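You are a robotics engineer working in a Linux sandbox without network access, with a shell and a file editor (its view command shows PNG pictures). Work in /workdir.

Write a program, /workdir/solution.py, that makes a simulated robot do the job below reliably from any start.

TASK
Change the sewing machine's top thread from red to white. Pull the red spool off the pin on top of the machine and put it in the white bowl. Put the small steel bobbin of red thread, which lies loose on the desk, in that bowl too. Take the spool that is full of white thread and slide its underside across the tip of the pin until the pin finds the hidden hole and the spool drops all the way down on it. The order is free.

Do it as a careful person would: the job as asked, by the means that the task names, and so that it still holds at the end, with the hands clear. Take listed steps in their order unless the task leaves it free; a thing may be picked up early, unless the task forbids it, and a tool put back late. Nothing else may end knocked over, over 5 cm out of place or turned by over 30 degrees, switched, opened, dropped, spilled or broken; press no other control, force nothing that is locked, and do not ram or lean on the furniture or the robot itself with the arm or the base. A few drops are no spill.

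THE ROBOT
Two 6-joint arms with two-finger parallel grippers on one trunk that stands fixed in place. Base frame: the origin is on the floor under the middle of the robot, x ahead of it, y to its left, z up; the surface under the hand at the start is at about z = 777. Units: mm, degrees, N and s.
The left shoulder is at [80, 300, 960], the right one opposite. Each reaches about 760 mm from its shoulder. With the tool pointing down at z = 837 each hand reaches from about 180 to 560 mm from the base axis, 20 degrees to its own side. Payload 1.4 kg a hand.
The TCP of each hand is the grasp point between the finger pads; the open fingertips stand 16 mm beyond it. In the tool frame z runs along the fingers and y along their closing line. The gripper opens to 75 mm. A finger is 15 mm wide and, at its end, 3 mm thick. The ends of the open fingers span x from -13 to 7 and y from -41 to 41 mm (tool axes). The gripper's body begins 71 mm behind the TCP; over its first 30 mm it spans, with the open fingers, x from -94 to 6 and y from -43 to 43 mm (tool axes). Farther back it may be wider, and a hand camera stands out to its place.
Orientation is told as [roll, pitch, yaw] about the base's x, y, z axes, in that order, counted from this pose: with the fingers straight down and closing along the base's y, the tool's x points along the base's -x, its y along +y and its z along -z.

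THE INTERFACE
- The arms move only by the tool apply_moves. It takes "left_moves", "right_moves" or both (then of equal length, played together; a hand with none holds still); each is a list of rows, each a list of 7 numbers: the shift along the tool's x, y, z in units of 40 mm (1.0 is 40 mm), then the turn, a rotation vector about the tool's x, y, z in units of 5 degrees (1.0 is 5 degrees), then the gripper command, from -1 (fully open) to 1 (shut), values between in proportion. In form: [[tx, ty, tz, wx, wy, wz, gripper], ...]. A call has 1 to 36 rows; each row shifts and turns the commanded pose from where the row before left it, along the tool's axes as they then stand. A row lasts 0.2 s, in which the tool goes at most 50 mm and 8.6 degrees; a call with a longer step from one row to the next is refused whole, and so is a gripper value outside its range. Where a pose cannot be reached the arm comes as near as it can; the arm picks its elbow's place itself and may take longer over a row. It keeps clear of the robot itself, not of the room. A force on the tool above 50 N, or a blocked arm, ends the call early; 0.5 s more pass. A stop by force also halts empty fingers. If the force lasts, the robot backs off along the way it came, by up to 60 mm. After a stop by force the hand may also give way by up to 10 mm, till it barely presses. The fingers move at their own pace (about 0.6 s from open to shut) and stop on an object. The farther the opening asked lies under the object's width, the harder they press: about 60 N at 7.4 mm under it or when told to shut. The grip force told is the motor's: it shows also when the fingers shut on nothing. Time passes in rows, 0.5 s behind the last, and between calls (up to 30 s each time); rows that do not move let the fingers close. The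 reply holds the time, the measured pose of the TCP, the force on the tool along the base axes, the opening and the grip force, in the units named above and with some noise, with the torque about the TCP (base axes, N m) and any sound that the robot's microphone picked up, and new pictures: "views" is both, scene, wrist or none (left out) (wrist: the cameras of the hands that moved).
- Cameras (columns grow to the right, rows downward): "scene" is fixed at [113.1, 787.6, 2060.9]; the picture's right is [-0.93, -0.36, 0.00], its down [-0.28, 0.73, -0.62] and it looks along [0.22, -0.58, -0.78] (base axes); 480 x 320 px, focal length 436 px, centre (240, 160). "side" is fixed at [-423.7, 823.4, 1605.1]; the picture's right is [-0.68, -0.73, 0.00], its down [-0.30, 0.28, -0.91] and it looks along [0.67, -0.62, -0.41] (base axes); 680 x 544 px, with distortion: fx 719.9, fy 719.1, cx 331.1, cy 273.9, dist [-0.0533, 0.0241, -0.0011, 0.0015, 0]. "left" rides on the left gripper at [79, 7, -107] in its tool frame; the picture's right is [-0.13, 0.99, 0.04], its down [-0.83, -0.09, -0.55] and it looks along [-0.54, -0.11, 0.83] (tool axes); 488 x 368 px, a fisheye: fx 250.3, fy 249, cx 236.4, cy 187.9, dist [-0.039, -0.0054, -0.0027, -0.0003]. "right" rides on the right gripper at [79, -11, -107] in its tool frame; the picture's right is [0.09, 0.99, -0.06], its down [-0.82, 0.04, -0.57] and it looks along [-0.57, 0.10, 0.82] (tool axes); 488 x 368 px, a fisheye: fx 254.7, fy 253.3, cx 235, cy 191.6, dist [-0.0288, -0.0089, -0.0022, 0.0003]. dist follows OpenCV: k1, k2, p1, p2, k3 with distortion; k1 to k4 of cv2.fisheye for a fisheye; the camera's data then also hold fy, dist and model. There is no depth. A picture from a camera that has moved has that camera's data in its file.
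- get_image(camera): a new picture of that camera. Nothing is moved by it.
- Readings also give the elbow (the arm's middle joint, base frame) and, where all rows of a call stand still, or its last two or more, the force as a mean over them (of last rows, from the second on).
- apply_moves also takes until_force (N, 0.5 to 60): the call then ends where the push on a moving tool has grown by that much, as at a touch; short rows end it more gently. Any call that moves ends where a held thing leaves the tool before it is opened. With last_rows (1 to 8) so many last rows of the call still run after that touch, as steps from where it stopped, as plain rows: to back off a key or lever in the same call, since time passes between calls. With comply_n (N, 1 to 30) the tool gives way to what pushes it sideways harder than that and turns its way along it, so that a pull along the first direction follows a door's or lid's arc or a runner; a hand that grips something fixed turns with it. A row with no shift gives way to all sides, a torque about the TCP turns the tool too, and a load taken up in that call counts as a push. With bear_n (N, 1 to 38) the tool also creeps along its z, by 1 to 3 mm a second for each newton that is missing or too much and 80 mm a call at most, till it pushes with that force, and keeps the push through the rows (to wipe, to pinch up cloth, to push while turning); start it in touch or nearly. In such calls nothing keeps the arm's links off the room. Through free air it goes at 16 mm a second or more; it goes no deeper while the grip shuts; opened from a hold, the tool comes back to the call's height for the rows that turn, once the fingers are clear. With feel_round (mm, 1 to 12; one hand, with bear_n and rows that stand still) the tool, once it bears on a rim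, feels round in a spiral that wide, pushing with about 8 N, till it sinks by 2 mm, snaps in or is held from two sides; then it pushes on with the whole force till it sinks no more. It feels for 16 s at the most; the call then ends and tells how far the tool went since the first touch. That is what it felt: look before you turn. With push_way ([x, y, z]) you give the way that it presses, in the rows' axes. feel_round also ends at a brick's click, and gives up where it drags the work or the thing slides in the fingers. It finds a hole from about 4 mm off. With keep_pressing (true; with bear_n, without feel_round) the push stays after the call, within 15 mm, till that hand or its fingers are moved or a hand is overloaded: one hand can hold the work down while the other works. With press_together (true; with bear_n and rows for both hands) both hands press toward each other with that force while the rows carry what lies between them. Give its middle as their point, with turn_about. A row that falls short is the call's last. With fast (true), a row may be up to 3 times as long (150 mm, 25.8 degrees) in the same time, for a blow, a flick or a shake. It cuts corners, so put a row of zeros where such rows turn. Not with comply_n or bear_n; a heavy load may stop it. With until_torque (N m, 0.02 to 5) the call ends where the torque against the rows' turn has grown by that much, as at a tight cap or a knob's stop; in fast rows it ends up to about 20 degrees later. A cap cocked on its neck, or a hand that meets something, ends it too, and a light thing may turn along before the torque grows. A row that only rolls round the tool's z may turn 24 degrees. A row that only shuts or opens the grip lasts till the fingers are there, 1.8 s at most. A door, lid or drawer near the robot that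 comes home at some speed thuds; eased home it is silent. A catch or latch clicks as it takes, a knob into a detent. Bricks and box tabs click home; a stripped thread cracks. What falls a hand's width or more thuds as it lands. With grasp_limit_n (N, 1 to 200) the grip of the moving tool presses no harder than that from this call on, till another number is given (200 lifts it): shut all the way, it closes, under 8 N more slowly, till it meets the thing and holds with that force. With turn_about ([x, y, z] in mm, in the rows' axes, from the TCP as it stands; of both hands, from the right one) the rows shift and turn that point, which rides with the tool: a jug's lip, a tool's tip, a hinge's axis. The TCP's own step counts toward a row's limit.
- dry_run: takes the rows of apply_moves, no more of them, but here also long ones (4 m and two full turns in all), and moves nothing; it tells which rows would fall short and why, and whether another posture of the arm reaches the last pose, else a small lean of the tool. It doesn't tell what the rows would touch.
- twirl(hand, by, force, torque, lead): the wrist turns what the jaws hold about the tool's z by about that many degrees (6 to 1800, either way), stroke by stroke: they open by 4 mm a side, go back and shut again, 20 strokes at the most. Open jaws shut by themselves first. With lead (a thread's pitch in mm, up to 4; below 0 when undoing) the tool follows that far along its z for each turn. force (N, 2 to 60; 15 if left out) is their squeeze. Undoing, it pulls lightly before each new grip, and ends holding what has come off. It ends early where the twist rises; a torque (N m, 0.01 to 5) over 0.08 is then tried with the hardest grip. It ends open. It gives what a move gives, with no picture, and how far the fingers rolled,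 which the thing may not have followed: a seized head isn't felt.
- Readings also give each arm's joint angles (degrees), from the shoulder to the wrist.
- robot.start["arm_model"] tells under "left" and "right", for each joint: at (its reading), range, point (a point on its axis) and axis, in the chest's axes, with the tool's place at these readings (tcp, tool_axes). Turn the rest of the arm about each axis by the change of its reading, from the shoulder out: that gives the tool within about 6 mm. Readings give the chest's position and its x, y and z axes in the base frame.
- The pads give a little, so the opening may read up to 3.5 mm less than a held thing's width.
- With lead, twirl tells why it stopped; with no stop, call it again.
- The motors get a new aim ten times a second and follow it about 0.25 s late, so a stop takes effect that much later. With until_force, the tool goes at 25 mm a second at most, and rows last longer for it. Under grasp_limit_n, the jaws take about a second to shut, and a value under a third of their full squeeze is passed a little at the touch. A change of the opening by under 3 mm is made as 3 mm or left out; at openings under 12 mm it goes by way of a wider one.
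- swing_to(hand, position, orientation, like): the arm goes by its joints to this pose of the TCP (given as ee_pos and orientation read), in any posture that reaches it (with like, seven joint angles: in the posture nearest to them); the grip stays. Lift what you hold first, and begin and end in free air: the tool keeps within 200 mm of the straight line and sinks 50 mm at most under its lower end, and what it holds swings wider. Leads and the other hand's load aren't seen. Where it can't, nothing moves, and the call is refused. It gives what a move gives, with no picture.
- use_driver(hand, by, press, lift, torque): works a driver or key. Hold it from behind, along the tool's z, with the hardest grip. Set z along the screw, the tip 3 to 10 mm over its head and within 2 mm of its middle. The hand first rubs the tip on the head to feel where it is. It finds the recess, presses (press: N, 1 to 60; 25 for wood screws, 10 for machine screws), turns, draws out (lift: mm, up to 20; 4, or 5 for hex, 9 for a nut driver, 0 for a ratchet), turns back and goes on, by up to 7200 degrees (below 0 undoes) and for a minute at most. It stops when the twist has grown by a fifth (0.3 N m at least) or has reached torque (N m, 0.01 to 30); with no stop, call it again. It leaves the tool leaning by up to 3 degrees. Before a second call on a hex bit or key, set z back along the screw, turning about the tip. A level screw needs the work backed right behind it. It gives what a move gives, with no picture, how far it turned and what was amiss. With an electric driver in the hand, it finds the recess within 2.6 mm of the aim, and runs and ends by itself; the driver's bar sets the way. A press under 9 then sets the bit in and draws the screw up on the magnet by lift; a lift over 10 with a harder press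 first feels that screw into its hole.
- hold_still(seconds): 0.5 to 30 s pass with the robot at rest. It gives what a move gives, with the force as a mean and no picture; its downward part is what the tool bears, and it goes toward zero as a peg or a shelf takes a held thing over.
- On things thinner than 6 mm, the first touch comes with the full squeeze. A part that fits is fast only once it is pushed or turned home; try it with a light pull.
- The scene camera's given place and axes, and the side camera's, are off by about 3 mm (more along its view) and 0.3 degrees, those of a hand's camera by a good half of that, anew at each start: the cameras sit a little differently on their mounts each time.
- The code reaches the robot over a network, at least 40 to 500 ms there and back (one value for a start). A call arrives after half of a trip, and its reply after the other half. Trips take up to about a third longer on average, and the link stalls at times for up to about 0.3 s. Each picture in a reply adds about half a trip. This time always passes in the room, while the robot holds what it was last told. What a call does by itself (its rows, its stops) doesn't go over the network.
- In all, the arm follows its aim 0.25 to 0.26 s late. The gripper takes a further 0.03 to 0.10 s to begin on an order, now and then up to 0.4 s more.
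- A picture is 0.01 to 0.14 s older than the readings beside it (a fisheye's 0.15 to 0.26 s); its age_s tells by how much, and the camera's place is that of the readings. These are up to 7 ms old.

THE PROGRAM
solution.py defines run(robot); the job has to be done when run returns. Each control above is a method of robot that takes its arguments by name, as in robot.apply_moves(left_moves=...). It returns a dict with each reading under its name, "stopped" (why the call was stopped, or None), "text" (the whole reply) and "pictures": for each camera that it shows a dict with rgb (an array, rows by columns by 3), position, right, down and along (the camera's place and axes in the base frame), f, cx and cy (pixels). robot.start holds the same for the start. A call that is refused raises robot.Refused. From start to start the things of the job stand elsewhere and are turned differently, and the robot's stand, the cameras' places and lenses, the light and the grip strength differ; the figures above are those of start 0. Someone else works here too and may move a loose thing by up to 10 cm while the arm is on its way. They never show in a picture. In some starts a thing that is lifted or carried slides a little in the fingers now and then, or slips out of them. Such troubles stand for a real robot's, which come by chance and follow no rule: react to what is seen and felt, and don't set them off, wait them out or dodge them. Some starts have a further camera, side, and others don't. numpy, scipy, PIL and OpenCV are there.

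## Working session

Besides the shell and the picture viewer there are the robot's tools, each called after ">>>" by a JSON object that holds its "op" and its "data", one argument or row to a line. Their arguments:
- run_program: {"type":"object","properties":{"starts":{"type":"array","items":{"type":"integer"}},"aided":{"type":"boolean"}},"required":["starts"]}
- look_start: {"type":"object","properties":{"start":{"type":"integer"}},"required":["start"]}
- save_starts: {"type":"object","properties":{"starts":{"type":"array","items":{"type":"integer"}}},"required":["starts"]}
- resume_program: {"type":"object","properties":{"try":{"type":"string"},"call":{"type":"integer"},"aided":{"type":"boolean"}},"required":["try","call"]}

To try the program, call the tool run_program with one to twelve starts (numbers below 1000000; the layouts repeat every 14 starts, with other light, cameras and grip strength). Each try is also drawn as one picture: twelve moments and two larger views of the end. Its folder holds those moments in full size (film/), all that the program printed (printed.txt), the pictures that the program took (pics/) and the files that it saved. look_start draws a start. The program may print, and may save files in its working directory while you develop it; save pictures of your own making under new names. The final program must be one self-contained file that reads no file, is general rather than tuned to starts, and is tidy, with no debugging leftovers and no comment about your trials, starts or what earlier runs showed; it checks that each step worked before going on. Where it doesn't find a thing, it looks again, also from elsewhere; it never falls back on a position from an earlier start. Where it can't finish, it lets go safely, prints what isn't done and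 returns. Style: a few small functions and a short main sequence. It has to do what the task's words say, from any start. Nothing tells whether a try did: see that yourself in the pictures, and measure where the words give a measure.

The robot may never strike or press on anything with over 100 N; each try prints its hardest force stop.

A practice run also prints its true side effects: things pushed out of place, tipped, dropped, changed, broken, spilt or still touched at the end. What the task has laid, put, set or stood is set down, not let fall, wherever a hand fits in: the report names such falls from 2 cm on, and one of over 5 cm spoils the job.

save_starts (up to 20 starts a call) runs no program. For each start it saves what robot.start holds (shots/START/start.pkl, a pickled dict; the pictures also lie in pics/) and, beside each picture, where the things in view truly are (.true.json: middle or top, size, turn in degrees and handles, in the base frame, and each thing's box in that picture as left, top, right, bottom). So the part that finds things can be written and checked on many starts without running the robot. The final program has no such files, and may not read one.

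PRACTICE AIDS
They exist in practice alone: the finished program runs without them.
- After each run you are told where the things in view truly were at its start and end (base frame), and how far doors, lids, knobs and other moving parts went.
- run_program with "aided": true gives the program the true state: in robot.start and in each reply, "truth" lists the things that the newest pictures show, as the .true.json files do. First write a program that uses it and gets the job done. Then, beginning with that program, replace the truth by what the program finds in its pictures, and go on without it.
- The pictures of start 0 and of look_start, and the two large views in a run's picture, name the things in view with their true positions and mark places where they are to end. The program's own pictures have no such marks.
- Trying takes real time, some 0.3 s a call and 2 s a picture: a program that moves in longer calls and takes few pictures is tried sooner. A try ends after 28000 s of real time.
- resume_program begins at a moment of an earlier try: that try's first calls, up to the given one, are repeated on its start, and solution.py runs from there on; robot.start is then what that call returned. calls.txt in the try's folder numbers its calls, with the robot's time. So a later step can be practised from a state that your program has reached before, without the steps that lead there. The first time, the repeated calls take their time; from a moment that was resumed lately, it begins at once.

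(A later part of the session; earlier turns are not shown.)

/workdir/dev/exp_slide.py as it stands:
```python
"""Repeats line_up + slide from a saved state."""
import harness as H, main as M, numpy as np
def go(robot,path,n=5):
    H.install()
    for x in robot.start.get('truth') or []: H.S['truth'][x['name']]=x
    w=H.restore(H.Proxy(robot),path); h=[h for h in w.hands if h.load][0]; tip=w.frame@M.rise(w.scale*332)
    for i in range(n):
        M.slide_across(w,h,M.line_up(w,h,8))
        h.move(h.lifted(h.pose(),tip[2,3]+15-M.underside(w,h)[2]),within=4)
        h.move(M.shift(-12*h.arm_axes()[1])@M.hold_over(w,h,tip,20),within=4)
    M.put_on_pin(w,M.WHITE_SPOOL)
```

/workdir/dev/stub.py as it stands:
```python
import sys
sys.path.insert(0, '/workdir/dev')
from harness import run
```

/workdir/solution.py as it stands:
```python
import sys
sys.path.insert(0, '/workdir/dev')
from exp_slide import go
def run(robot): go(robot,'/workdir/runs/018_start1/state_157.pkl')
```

```bash
cd /workdir && cp dev/stub.py solution.py && wc -l src/*.py && cat src/b_arm.py
```

```text
  261 src/a_vision.py
  152 src/b_arm.py
  516 src/c_job.py
  929 total


# ---------------------------------------------------------------- the arms

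# A posture is the arm's azimuth, its wrist's place out and up from the shoulder, and three wrist angles.
UPPER_ARM, FOREARM, ELBOW_BEND, SHOULDER_OUT, WRIST_LINK = 264, 252.3, 13.75, 20, 73.9
WRIST_TO_TCP = np.array([44, 0, 166.8])
REACH = UPPER_ARM + FOREARM - 0.7
FINGERTIP, OPEN, GRIP_FORCE, BLOCKED = 16, 52, 50, 20
POSTURE_MM = np.array([10, 1, 1, 5, 5, 5])
HAND_SPHERES = np.array([  # x, y, z in the tool's axes, and radius
    *[(x, side * y, z, radius) for side in (-1, 1) for x, y, z, radius in
      [(-4, 29, -14, 8), (-12, 30, -45, 17), (-40, 30, -55, 15), (-18, 26, -88, 26), (-72, 26, -88, 26)]],
    (-44, 0, -130, 35), (-44, 0, -180, 38), (40, 0, -122, 12)])
FOREARM_RADIUS, CAMERA_RADIUS, LOAD_RADIUS = 40, 17, 35
PLATFORM = np.array([[(-600, -800, -960), (85, 800, -100)]])


def pose_of(postures):
    azimuth, out, up, dip, swing, roll = np.moveaxis(postures, -1, 0)
    wrist = turn(Z, azimuth) @ shift(np.stack([out + SHOULDER_OUT, 0 * out, up], -1))
    return wrist @ turn(Y, dip) @ rise(WRIST_LINK) @ turn(X, swing) @ turn(Z, roll) @ shift(WRIST_TO_TCP)


def posture_of(poses):
    x, y, z = np.moveaxis(origin(poses @ shift(-WRIST_TO_TCP)), -1, 0)
    azimuth = np.degrees(np.arctan2(y, x))
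    m = turn(Z, -azimuth) @ poses
    dip = np.arctan2(m[..., 0, 2], m[..., 2, 2]) % (2 * np.pi)
    swing, roll = -np.arcsin(np.clip(m[..., 1, 2], -1, 1)), np.arctan2(m[..., 1, 0], m[..., 1, 1])
    out, up = np.hypot(x, y) - SHOULDER_OUT - WRIST_LINK * np.sin(dip), z - WRIST_LINK * np.cos(dip)
    return np.stack([azimuth, out, up, *np.degrees([dip, swing, roll])], -1)


def arm_of(postures):
    """For rows of postures: how far they are from the arm's limits, and points along the forearm."""
    azimuth, out, up, dip, swing, roll = postures.T
    wrist = up + 1j * out
    cosine = (UPPER_ARM ** 2 + abs(wrist) ** 2 - FOREARM ** 2) / (2 * UPPER_ARM * abs(wrist))
    elbow = UPPER_ARM * np.exp(1j * (np.angle(wrist) - np.arccos(np.clip(cosine, -1, 1))))
    bend = dip - np.angle(wrist - elbow, deg=True) - ELBOW_BEND
    slack = np.min([2 * (REACH - 2.3 - abs(wrist)), out - 100, 3 * (100 - abs(azimuth)),
                    3 * (86 - abs(bend)), 3 * (80 - abs(swing)), 3 * (116 - abs(roll))], 0)
    motor = wrist + (WRIST_LINK - 66j) * np.exp(1j * np.radians(dip))
    forearm = np.c_[np.linspace(elbow, wrist, 5, axis=1), motor]
    points = np.stack([forearm.imag + SHOULDER_OUT, 0 * forearm.real, forearm.real], -1)
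    return slack, placed(turn(Z, azimuth), points)


def box_distance(points, boxes):
    """From each point to the nearest of the boxes; below zero inside one."""
    nearest = np.inf
    for low, high in boxes:
        beyond = np.maximum(low - points, points - high)
        nearest = np.minimum(nearest, norm(np.maximum(beyond, 0), axis=-1) + np.minimum(beyond.max(-1), 0))
    return nearest


class Hand:
    """An arm with its gripper and camera. Root and error turn what it tells into where it truly is."""

    def __init__(self, robot, side):
        self.robot, self.side, self.reply = robot, side, robot.start
        outward = 1 if side == "left" else -1
        self.told_root = self.root = shift([60, 300 * outward, 960])
        self.rest = np.array([10 * outward, 150, 370, 130, 0, 0])
        self.error, self.aim, self.opening = np.zeros(6), self.told_posture(), OPEN
        self.load = self.hold = None
        self.mount = inv(self.told_pose()) @ View(robot.start["pictures"][side]).pose
        self.spheres = np.vstack([HAND_SPHERES, np.r_[origin(self.mount @ rise(-12)), CAMERA_RADIUS]])

    def read(self, name):
        return np.array(self.reply[f"{self.side}_{name}"])

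    def told_pose(self):
        roll, pitch, yaw = self.read("orientation")
        return shift(self.read("ee_pos")) @ turn(Z, yaw) @ turn(Y, pitch) @ turn(X, roll) @ turn(Y, 180)

    def told_posture(self):
        return posture_of(inv(self.told_root) @ self.told_pose())

    def posture(self):
        return self.told_posture() + self.error

    def pose(self):
        return self.root @ pose_of(self.posture())

    def posture_at(self, poses):
        return posture_of(inv(self.root) @ poses)

    def arm_axes(self):
        """Outward along the arm, to its left, and up."""
        return turn(Z, self.posture()[0])[:3, :3].T

    def lifted(self, poses, height):
        """The poses raised by height; at the end of the arm's reach they also tip up a little."""
        poses = rise(height) @ poses
        stretch = norm(self.posture_at(poses)[..., 1:3], axis=-1)
        return poses @ shift(30 * X) @ turn(Y, -np.clip((stretch - 500) / 4, 0, height / 5)) @ shift(-30 * X)

    def view(self):
        picture = self.robot.get_image(camera=self.side)["pictures"][self.side]
        return View(picture, self.pose() @ inv(self.told_pose()))

    def play(self, rows, **options):
        """Play rows of shifts and turns; tells why the arm stopped early, if it did."""
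        rows = np.c_[rows, np.full(len(rows), 1 - 2 * self.opening / 75)]
        for first in range(0, len(rows), 36):
            moves = {f"{self.side}_moves": rows[first:first + 36].tolist()}
            self.reply = self.robot.apply_moves(**moves, **options)
            if self.reply["stopped"]:
                self.aim = self.told_posture()
                return self.reply["stopped"]

    def follow(self, postures, pace=28):
        """Lead the arm's aim through the postures, about pace mm in each row."""
        stops = np.vstack([self.aim, np.subtract(postures, self.error)])
        stops[1:, 1:3] *= np.minimum(1, REACH / norm(stops[1:, 1:3], axis=1, keepdims=True))
        lengths = np.r_[0, np.cumsum(norm(np.diff(stops, axis=0) * POSTURE_MM, axis=1))]
        marks = np.linspace(0, lengths[-1], int(lengths[-1] / pace) + 2)
        poses = pose_of(np.transpose([np.interp(marks, lengths, column) for column in stops.T]))
        steps = inv(poses[:-1]) @ poses[1:]
        turns = Rotation.from_matrix(steps[:, :3, :3]).as_rotvec(degrees=True)
        self.aim = stops[-1]
        if stopped := self.play(np.c_[origin(steps) / 40, turns / 5]):
            raise Trouble(stopped)

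    def nudge(self, change, pace):
        self.follow(self.aim + self.error + change, pace)

    def sway(self, way):
        """Swing the whole arm so many mm to its left; tells how far the hand went."""
        before = self.pose()
        self.nudge((np.degrees(way / norm(origin(before - self.root)[:2])), 0, 0, 0, 0, 0), pace=1 + abs(way) / 6)
        return self.distance(before)

    def move(self, target, within=2, corrections=2):
        """Go straight to a near pose, and aim beyond it by what the soft joints leave short."""
        self.follow(self.posture_at(target), pace=8)
        for _ in range(corrections):
            if within < self.distance(target) < BLOCKED:
                self.nudge(self.posture_at(target) - self.posture(), pace=4)

    def distance(self, pose):
        return norm(origin(self.pose() - pose))

    def grip(self, opening):
        """Open or shut the fingers, with the arm first relieved of any push."""
        if opening != self.opening:
            self.follow(self.posture(), pace=8)
            self.opening = opening
            self.play(np.zeros((3, 6)), grasp_limit_n=GRIP_FORCE)
```

```bash
cd /workdir && cat src/c_job.py
```

```text
# ---------------------------------------------------------------- the workplace

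HOVER = 62
HEADINGS = turn(Z, np.arange(0, 360, 10))
BOWL_SPOTS = np.array([  # from the bowl's foot: ahead, aside and up, and the spot's worth
    (16, 0, 10, 1), (0, 16, 10, 1), (0, -16, 10, 1), (-16, 0, 10, 1),
    (-10, 0, 22, 0.3), (-28, 0, 32, 0.1), (-34, 0, 42, 0.05), (-42, 0, 48, 0.02)])
BOWL_FLOOR, BED_HEIGHT = 8, 74
SEEN = 0.47


class Workplace:
    """What is known of the room: the pose of a spool seated on the pin, the scale, and the things' places."""

    def __init__(self, robot):
        self.robot, self.hands = robot, [Hand(robot, "left"), Hand(robot, "right")]
        self.seat, self.scale, self.places = np.eye(4), 1, {}

    @property
    def frame(self):
        return self.seat @ rise(-SEAT_HEIGHT * self.scale)

    def at(self, points):
        return placed(self.frame, self.scale * np.asarray(points))

    def in_bowl(self, points):
        bowl = origin(self.places[BOWL]) if BOWL in self.places else np.inf
        return norm((points - bowl)[..., :2], axis=-1) < 0.8 * self.scale * BOWL.radius

    def room_at(self, points, without):
        """How far each point is to the side of the nearest thing."""
        gaps = [norm((points - origin(self.places[thing]))[:, :2], axis=1) - self.scale * max(thing.radius, thing.half)
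                for thing in self.places.keys() - without]
        return np.min(gaps, 0, initial=1000)

    def obstacles(self, without):
        boxes = [*(MACHINE_BOXES * self.scale), [(-2000, -2000, -500), (2000, 2000, 0)]]
        for thing in self.places.keys() - {without}:
            place = inv(self.frame) @ self.places[thing]
            if thing is BOWL:
                boxes += [(rim * (1, 1, 0), rim) for rim in placed(place, self.scale * disc(BOWL.radius, BOWL.half)[1::2])]
            else:
                size = self.scale * extent(thing, place[:3, 2])
                boxes.append((origin(place) - size, origin(place) + size + FINGERTIP * Z))
        return np.array(boxes)

    def ease(self, hand, postures, without=None, load=-20):
        """How many mm each posture is from the arm's limits and from touching anything."""
        rows = postures.reshape(-1, 6)
        slack, forearm = arm_of(rows - hand.error)
        near, spheres = slack > -30, np.vstack([hand.spheres, (0, 0, 0, load)])
        centres = np.concatenate([placed(pose_of(rows[near]), spheres[:, :3]), forearm[near]], 1)
        radii = np.r_[spheres[:, 3], np.full(forearm.shape[1], FOREARM_RADIUS)]
        room = box_distance(placed(inv(self.frame) @ hand.root, centres), self.obstacles(without))
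        room = np.minimum(room, box_distance(centres, PLATFORM)) - radii
        slack[near] = np.minimum(slack[near], room.min(1))
        return slack.reshape(postures.shape[:-1])

    def merit(self, hand, poses, without=None, lift=HOVER, ample=25):
        """From 0 to 1: how comfortably the hand reaches each pose and rises from it."""
        postures = hand.posture_at(poses)
        ease = self.ease(hand, postures, without)
        above = hand.posture_at(hand.lifted(poses[ease > 0], lift))
        ease[ease > 0] = np.minimum(ease[ease > 0], self.ease(hand, above, without))
        return ramp(ease, 0, ample) * np.exp(-abs(postures[..., 4:]).sum(-1) / 400)

    def travel(self, hand, goal):
        """Take the hand to a posture along a clear way; the other hand goes to rest first."""
        for other in self.hands:
            if other is not hand and norm((other.posture() - other.rest) * POSTURE_MM) > 80:
                other.follow(self.way(other, other.rest))
        hand.follow(self.way(hand, goal))

    def way(self, hand, goal):
        """Postures that lead to the goal: in and up from the start, across, then out and down."""
        start = hand.posture()

        def corners(detours):
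            ways = np.tile([start, 0.8 * start + 0.2 * goal, 0.2 * start + 0.8 * goal, goal], (len(detours), 1, 1))
            ways[:, 1:3, :4] += detours.reshape(-1, 2, 4)
            return ways

        def clearance(ways):
            postures = np.linspace(ways[:, :-1], ways[:, 1:], 8, axis=2)
            return self.ease(hand, postures, load=LOAD_RADIUS)

        def score(detours):
            ways = corners(detours)
            lengths = norm(np.diff(ways, axis=1) * POSTURE_MM, axis=-1)
            tight = np.maximum(45 - clearance(ways), 0) / 15
            return -np.sum(lengths * (1 + np.mean(tight ** 4, -1)), 1)

        best = corners(maximise(score, 0, [15, 150, 250, 25] * 2, 100, 8)[1][None])
        room = clearance(best).ravel()
        if room.min() < min(0, room[0] - 3, room[-1] - 3):
            raise Trouble(f"no clear way for the {hand.side} arm")
        return best[0, 1:]


def extent(thing, axis):
    """How far a thing reaches from its centre, in directions that have these cosines with its axis."""
    return thing.half * abs(axis) + thing.radius * np.sqrt(np.maximum(1 - axis ** 2, 0))


def bearing(vector):
    return np.degrees(np.arctan2(vector[1], vector[0]))


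def pick_best(merits, *stacks):
    """The highest merit, and the pose that belongs to it from each stack."""
    index = np.unravel_index(merits.argmax(), merits.shape)
    return merits[index], *(np.broadcast_to(poses, merits.shape + (4, 4))[index] for poses in stacks)


# ---------------------------------------------------------------- looking

def viewpoint(work, hand, point, distance, upward, heading, pitch):
    """Merit and pose for a look at the point, as near to the wished one as there is room."""
    changes = grid(np.geomspace(0.7, 2.5, 14), range(-60, 61, 10), range(-40, 41, 8))
    sight = placed(hand.mount, np.outer(distance * changes[:, 0], unit(np.array([0, -upward, 1]))))
    facing = turn(Z, bearing(point - origin(hand.root)) + heading + changes[:, 1]) @ turn(Y, 180 - pitch - changes[:, 2])
    poses = shift(point) @ facing @ shift(-sight)
    cost = 3 * abs(np.log(changes[:, 0])) + abs(changes[:, 1:]).sum(1) / 60
    from_above = origin(poses @ hand.mount)[:, 2] > point[2] - 15
    return pick_best(work.merit(hand, poses, lift=0, ample=50) ** 2 * np.exp(-cost) * from_above, poses)


def look_at(work, hands, point, *wish):
    merit, pose, hand = best_of((*viewpoint(work, hand, point, *wish), hand) for hand in hands)
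    if merit <= 0:
        raise Trouble("no room to look")
    work.travel(hand, hand.posture_at(pose))
    return hand.view()


def see_on_pin(work, view, thing, spread, any_edge=0.3):
    """Likeness and pose of a thing near the seat; the pose's y points away from the camera."""
    guess = shift(origin(work.seat)) @ turn(Z, bearing(origin(work.seat - view.pose)) - 90)
    return fit(view, thing, work.scale, guess, [spread, spread, spread, 0, 8], 2000 + int(5 * spread ** 2), any_edge)


def calibrate(work, hand, guess, doubt):
    """Learn the hand's errors and the scale from views of the red spool; returns its place by that hand."""
    def misfit(unknowns):
        error, spool, (scale, blur) = np.r_[0, 0, 0, unknowns[:3]], unknowns[3:6], unknowns[6:]
        told, seen, across = (np.array(column) for column in zip(*sightings))
        cameras = inv(hand.told_root @ pose_of(told + error) @ hand.mount)
        expected = placed(cameras, spool[None])[:, 0]
        return np.r_[np.ravel(unit(expected) - unit(seen)) / 0.004,
                     (norm(expected, axis=1) * (1 / norm(seen, axis=1) + blur / 4000) - scale) / 0.012,
                     np.sum(cameras[:, :3, 2] * across, 1) / 0.02,
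                     (spool[2] - scale * (DESK_HEIGHT + SEAT_HEIGHT)) / 8,
                     (unknowns - usual) / (3, 3, 3, doubt, doubt, doubt, doubt ** 2 / 1e5, 0.3)]

    sightings = []
    usual = unknowns = np.r_[0, 0, 0, guess, work.scale, 0.3]
    hand.root = shift(origin(work.seat) - guess) @ hand.told_root
    for wish in [(350, 0.3, 0, 50), (240, 0.1, 30, 45), (240, 0.55, -30, 70), (150, 0.1, -20, 55),
                 (150, 0.55, 20, 80), (150, 0.3, 0, 40), (350, 0.1, 0, 55)]:
        view = look_at(work, [hand], origin(work.seat), *wish)
        mark, pose = see_on_pin(work, view, RED_SPOOL, 12 + 70 / 3 ** len(sightings))
        if mark > SEEN:
            pose = inv(view.pose) @ pose
            sightings.append((hand.told_posture(), origin(pose) / work.scale, pose[:3, 0]))
            unknowns = least_squares(misfit, unknowns, loss="soft_l1", x_scale="jac").x
            hand.error[3:], work.scale = unknowns[:3], unknowns[6]
            hand.root = shift(origin(work.seat) - unknowns[3:6]) @ hand.told_root
    if len(sightings) < 4:
        raise Trouble("the red spool is not to be seen on the pin")
    return unknowns[3:6]


def resting(work, thing, feet, headings, tilts):
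    """Poses of a thing that rests on these points, tilted toward these headings."""
    heights = work.scale * extent(thing, np.cos(np.radians(tilts)))
    return shift(feet) @ turn(Z, headings) @ rise(heights) @ turn(Y, tilts)


def see_on_desk(work, view, thing, around, radius, trust=0):
    """Mark and pose of a thing that stands or lies near a point; right at the point it gets trust on top."""
    def look(tilt, headings):
        def poses(steps):
            return resting(work, thing, steps[..., :3], steps[..., 3], tilt)

        def score(steps):
            expected = ramp(-norm((steps[:, :3] - around)[:, :2], axis=1), -50, -5)
            return likeness(view, thing, work.scale, poses(steps)) + trust * expected

        wood = view.colours(origin(resting(work, thing, feet, 0, tilt)), WOOD)
        likely = np.vstack([feet[0], feet[wood < 1]])
        mark, step = scan(score, np.vstack([np.insert(likely, 3, heading, 1) for heading in headings]), [8, 8, 8, 15])
        return mark, poses(step)

    steps = np.arange(-radius, radius + 1, 3)
    feet = grid(around[0] + steps, around[1] + steps, [origin(work.frame)[2]])
    feet[box_distance(placed(inv(work.frame), feet), work.scale * MACHINE_BOXES[:1]) < 1, 2] += work.scale * BED_HEIGHT
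    if thing is not BOWL:
        feet[work.in_bowl(feet), 2] += work.scale * BOWL_FLOOR
    ways = [(0, [0])] if thing is BOWL else [(0, [0]), (90, range(0, 180, 20))]
    return best_of(look(*way) for way in ways)


def survey(work, things):
    """Look along the desk, from one side after another, till the places of these things are known."""
    for wish in [(260, 0.25, 0, 0), (300, 0.25, 25, 25), (200, 0.3, -25, 10)]:
        if missing := [thing for thing in things if thing not in work.places]:
            spots = work.at(grid([-170], [-300, -90, 120, 330], [0]))
            views = [look_at(work, work.hands, spot, *wish) for spot in spots]
        for thing in missing:
            mark, place = best_of(see_on_desk(work, view, thing, spot, 170) for view, spot in zip(views, spots))
            if mark > SEEN:
                work.places[thing] = place


def look_again(work, view, thing):
    """Note where a loose thing is now; tells whether it has stayed where it was."""
    before = work.places.pop(thing)
    mark, place = see_on_desk(work, view, thing, origin(before), 129, trust=0.18)
    if mark < SEEN:
        raise Trouble(f"the {thing.name} is no longer there")
    work.places[thing] = place
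    return norm(origin(place - before)) < 6 and abs(place[:3, 2] @ before[:3, 2]) > 0.98


# ---------------------------------------------------------------- handling

def holds(work, thing):
    """The ways to hold a thing: tool poses in its axes, at growing angles to its axis."""
    up = 0.6 * work.scale * max(thing.half - thing.radius, 0)
    back = FINGERTIP + 3 - work.scale * min(thing.half, thing.radius)
    return rise(up) @ turn(Y, 180 - np.arange(0, 121, 5)) @ rise(-back)


def grips(work, hand, thing, places, worth):
    """Merits of the level grips on a thing by place, side and hold, and the thing's pose for each side."""
    sides = places[:, None] @ np.concatenate([HEADINGS, turn(Y, 180) @ HEADINGS])
    sides = sides[:, abs(sides[0, :, 2, 1]) < 0.1, None]
    poses = sides @ holds(work, thing)
    merits = np.zeros(poses.shape[:3])
    merits[..., worth > 0] = work.merit(hand, poses[:, :, worth > 0], thing)
    return merits * worth * (0.8 - 0.2 * poses[..., 2, 2]), sides


def worth_of_holds(work, thing, goals):
    """For each hand, how well each way to hold the thing serves to bring it to one of the goals."""
    poses, worth = goals[0][:, None] @ holds(work, thing), goals[1][:, None]
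    return {hand: np.max(work.merit(hand, poses, thing) * worth, 0, initial=0) for hand in work.hands}


def nearness(hand, poses):
    """A factor that favours poses right under the hand, so that a plan is kept once it is begun."""
    change = (hand.posture_at(poses) - hand.posture()) * POSTURE_MM * (1, 1, 0, 1, 1, 1)
    return 1 + np.exp(-norm(change, axis=-1) / 60)


def best_grip(work, thing, worths):
    """The best plan to take a thing: its merit, the thing's pose, the hold and the hand."""
    def plan(hand):
        merits, sides = grips(work, hand, thing, work.places[thing][None], worths[hand])
        return *pick_best(merits * nearness(hand, sides @ holds(work, thing)), sides, holds(work, thing)), hand

    return best_of(map(plan, worths))


def best_goal(work, hand, goals):
    """The best plan to bring the hand's load to one of the goals, in the same form."""
    places, worth = goals
    merits = work.merit(hand, places @ hand.hold) * worth * nearness(hand, places @ hand.hold)
    return *pick_best(merits, places), hand.hold, hand


def goals_on_pin(seat):
    return seat @ HEADINGS, np.ones(len(HEADINGS))


def goals_in_bowl(work, thing):
    """Poses in the bowl, best flat on its floor and apart from what lies there."""
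    bowl = work.places[BOWL] @ rise(-work.scale * BOWL.half)
    bearings = [bearing(origin(bowl - hand.root)) for hand in work.hands]
    spot, heading, tilt = grid(range(len(BOWL_SPOTS)), np.add.outer(bearings, [-25, 0, 25]), range(-75, 91, 5)).T
    spots = BOWL_SPOTS[spot.astype(int)]
    poses = resting(work, thing, origin(shift(origin(bowl)) @ turn(Z, heading) @ shift(work.scale * spots[:, :3])), heading, tilt)
    flat = 1 - abs(np.sin(np.radians(2 * tilt))) / 4
    return poses, spots[:, 3] * flat * ramp(work.room_at(origin(poses), {BOWL, thing}), -15, 30)


def goals_on_desk(work, thing, tilt=90):
    """Poses that lay a thing on a free part of the desk."""
    x, y, heading = grid(range(-235, -139, 30), range(-200, 401, 50), range(0, 360, 15)).T
    feet = work.at(np.c_[x, y, 0 * x])
    return resting(work, thing, feet, heading, tilt), np.ones(len(feet)) * ramp(work.room_at(feet, {thing}), 40, 70)


def goals_for_new_grip(work, thing, goals):
    """Poses that lay a thing on the desk, from where a hand can take it on to the goals."""
    lying, worth = goals_on_desk(work, thing)
    worth *= np.max([grips(work, hand, thing, lying, onward)[0].max((1, 2))
                     for hand, onward in worth_of_holds(work, thing, goals).items()], 0)
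    tilts = np.array([90, 75, 60])
    poses = np.concatenate([goals_on_desk(work, thing, tilt)[0][worth > 0] for tilt in tilts])
    return poses, np.outer((tilts / 90) ** 2, worth[worth > 0]).ravel()


def close_in(work, plan, watched=None):
    """Bring a hand down toward the planned place, planning anew whenever the watched thing has moved."""
    heights = [HOVER, HOVER / 2]
    for _ in range(8):
        merit, place, hold, hand = plan()
        if merit <= 0:
            raise Trouble("no hand reaches there")
        if not heights:
            return place, hold, hand
        if heights[0] == HOVER:
            work.travel(hand, hand.posture_at(hand.lifted(place @ hold, HOVER)))
        hand.move(hand.lifted(place @ hold, heights.pop(0)), within=4)
        if watched and not look_again(work, hand.view(), watched):
            heights = [HOVER, HOVER / 2]
    raise Trouble(f"the {watched.name} does not stay in place")


def is_holding(work, hand):
    return hand.load is not None and abs(hand.read("finger_gap") + 2 - 2 * work.scale * hand.load.radius) < 7


def see_hold(work, hand, view):
    """Check that the hand has its load, and see how that sits in the fingers."""
    if not is_holding(work, hand):
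        raise Trouble(f"the {hand.load.name} is not in the {hand.side} hand")
    _, pose = fit(view, hand.load, work.scale, hand.pose() @ inv(hand.hold), [10, 4, hand.load.half * 0.8, 4, 15], 4000, 9)
    hand.hold = inv(pose) @ hand.pose()


def pick(work, thing, goals):
    """Take the thing in a way that serves for the goals; returns the hand that has it."""
    worths = worth_of_holds(work, thing, goals)
    on_pin = work.places[thing] is work.seat
    place, hold, hand = close_in(work, lambda: best_grip(work, thing, worths), None if on_pin else thing)
    hand.move(place @ hold, within=1.5)
    if hand.distance(place @ hold) > 8:
        raise Trouble(f"the {hand.side} hand does not get down to the {thing.name}")
    del work.places[thing]
    hand.load, hand.hold = thing, hold
    hand.grip(0)
    hand.move(hand.lifted(place @ hold, HOVER), within=3)
    see_hold(work, hand, hand.view())
    return hand


def let_go(hand):
    hand.grip(hand.read("finger_gap") + 16)
    hand.load = None
    hand.move(hand.lifted(hand.pose(), HOVER), within=6)
    hand.grip(OPEN)


def set_down(work, hand, find_goals, watched=None):
    """Set the hand's load down at the best of the goals, and see where it has come to rest."""
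    thing = hand.load
    place, hold, _ = close_in(work, lambda: best_goal(work, hand, find_goals()), watched)
    hand.move(place @ hold, corrections=1)
    work.places[thing] = place
    let_go(hand)
    view = hand.view()
    for seen in filter(None, (watched, thing)):
        look_again(work, view, seen)


def fetch(work, thing, goals):
    """A hand that holds the thing fit for the goals; where no grip serves, it is first laid down for a new one."""
    def merit(goals):
        return best_grip(work, thing, worth_of_holds(work, thing, goals))[0]

    for _ in range(3):
        hand = next((hand for hand in work.hands if hand.load is thing), None)
        if hand is None:
            direct = merit(goals)
            detour = direct < 0.2 and merit(between := goals_for_new_grip(work, thing, goals)) > direct
            hand = pick(work, thing, between if detour else goals)
        if best_goal(work, hand, goals)[0] > 0.2 * max(map(max, worth_of_holds(work, thing, goals).values())):
            return hand
        between = goals_for_new_grip(work, thing, goals)
        set_down(work, hand, lambda: between)
    raise Trouble(f"no good grip on the {thing.name}")


def put_in_bowl(work, thing):
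    hand = fetch(work, thing, goals_in_bowl(work, thing))
    set_down(work, hand, lambda: goals_in_bowl(work, thing), BOWL)


def underside(work, hand):
    return origin(hand.pose() @ inv(hand.hold) @ rise(-work.scale * hand.load.half))


def see_tip(work, view):
    return see_on_pin(work, view, PIN, 7)[1] @ rise(work.scale * PIN.half)


def hold_over(work, hand, tip, height):
    """The hand's best pose with the underside of its spool so far above the pin's tip."""
    seat = tip @ rise(work.scale * (hand.load.half - PIN_LENGTH))
    _, place, hold, _ = best_goal(work, hand, goals_on_pin(seat))
    return hand.lifted(place @ hold, work.scale * PIN_LENGTH + height)


def line_up(work, hand, short):
    """Hold the spool just above the pin's tip, so many mm short of it along the arm; returns the tip."""
    view = hand.view()
    see_hold(work, hand, view)
    outward, aside, _ = hand.arm_axes()
    hand.move(shift(-short * outward - 5 * aside) @ hold_over(work, hand, see_tip(work, view), 5))
    for _ in range(8):
        tip = see_tip(work, hand.view())
        miss = hand.arm_axes()[1] @ (origin(tip) - underside(work, hand))
        if abs(miss) < 0.7:
            break
        hand.sway(miss)
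    return tip


def slide_across(work, hand, tip):
    """Slide the spool outward, bearing lightly on the tip; tells whether the pin has gone into the hole."""
    hand.follow(hand.posture() - (0, 0, 22, 0, 0, 0), pace=1.2)
    for _ in range(20):
        ahead, _, height = hand.arm_axes() @ (underside(work, hand) - origin(tip))
        if height < -6:
            hand.move(rise(-20 - height) @ hand.pose(), within=8, corrections=1)
            return max(hand.sway(way) for way in (12, -24, 12)) < 13
        if ahead > 9:
            break
        hand.nudge((0, 1.2, -1.2, 0, 0, 0), pace=1)
    return False


def put_on_pin(work, thing):
    """Slide the spool across the pin's tip until it sinks, and let it down."""
    hand, tip = fetch(work, thing, goals_on_pin(work.seat)), work.frame @ rise(work.scale * (PIN_FOOT + PIN_LENGTH))
    work.travel(hand, hand.posture_at(hold_over(work, hand, tip, 30)))
    for short in (8, 12, 3):
        hand.move(shift(-12 * hand.arm_axes()[1]) @ hold_over(work, hand, tip, 20), within=4)
        if slide_across(work, hand, line_up(work, hand, short)):
            found = shift((underside(work, hand) - origin(tip)) * (1, 1, 0))
            hand.move(found @ hold_over(work, hand, tip, -38), within=6, corrections=1)
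            let_go(hand)
            return check_pin(work, thing)
        hand.move(hand.lifted(hand.pose(), origin(tip)[2] + 15 - underside(work, hand)[2]), within=4)
    raise Trouble("the pin has not found the hole")


def check_pin(work, thing):
    view = look_at(work, work.hands, origin(work.seat), 150, 0.3, 30, 50)
    if see_on_pin(work, view, thing, 6, 9)[0] > 0.25:
        work.places[thing] = work.seat


# ---------------------------------------------------------------- the job

def get_bearings(work):
    robot = work.robot
    for hand in work.hands:
        hand.follow([hand.posture() + (0, -100, 40, 0, 0, 0), hand.rest])
    fixed = [name for name in robot.start["pictures"] if name not in ("left", "right")]
    pictures = [reply["pictures"][name] for name in fixed for reply in (robot.start, robot.get_image(camera=name))]
    frame, work.scale = find_machine([View(picture) for picture in pictures])
    work.places[RED_SPOOL] = work.seat = frame @ rise(work.scale * SEAT_HEIGHT)
    near, far = sorted(work.hands, key=lambda hand: norm(origin(work.seat - hand.root)))
    spool = calibrate(work, near, origin(work.seat), doubt=50)
    if norm(spool - origin(far.root)) < 790:
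        calibrate(work, far, spool, doubt=10)
    else:
        work.hands.remove(far)
    survey(work, [BOWL, BOBBIN, WHITE_SPOOL])


def is_home(work, thing):
    place = work.places.get(thing)
    return place is work.seat if thing is WHITE_SPOOL else place is not None and work.in_bowl(origin(place))


def recover(work, thing):
    """After trouble: raise the hands, open the empty ones, and look for what has gone missing."""
    for hand in work.hands:
        if not is_holding(work, hand):
            hand.load = None
            hand.grip(OPEN)
        if work.ease(hand, hand.posture(), load=LOAD_RADIUS + 20) < -5:
            hand.move(hand.lifted(hand.pose(), HOVER), corrections=0)
    held = any(hand.load is thing for hand in work.hands)
    if thing is not BOBBIN and not held and thing not in work.places:
        check_pin(work, thing)
    survey(work, [BOWL] if held else [BOWL, thing])
    return held or thing in work.places


def persist(work, step, thing):
    """Repeat a step till the thing is seen where it belongs."""
    for _ in range(6):
        try:
            if not recover(work, thing) or is_home(work, thing):
                return
            step(work, thing)
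        except Trouble as trouble:
            print(f"Trying again: {trouble}")


def run(robot):
    work = Workplace(robot)
    get_bearings(work)
    persist(work, put_in_bowl, BOBBIN)
    persist(work, put_in_bowl, RED_SPOOL)
    persist(work, put_on_pin, WHITE_SPOOL)
    for hand in work.hands:
        work.travel(hand, hand.rest)
    print([bool(is_home(work, thing)) for thing in (BOBBIN, RED_SPOOL, WHITE_SPOOL)])
```

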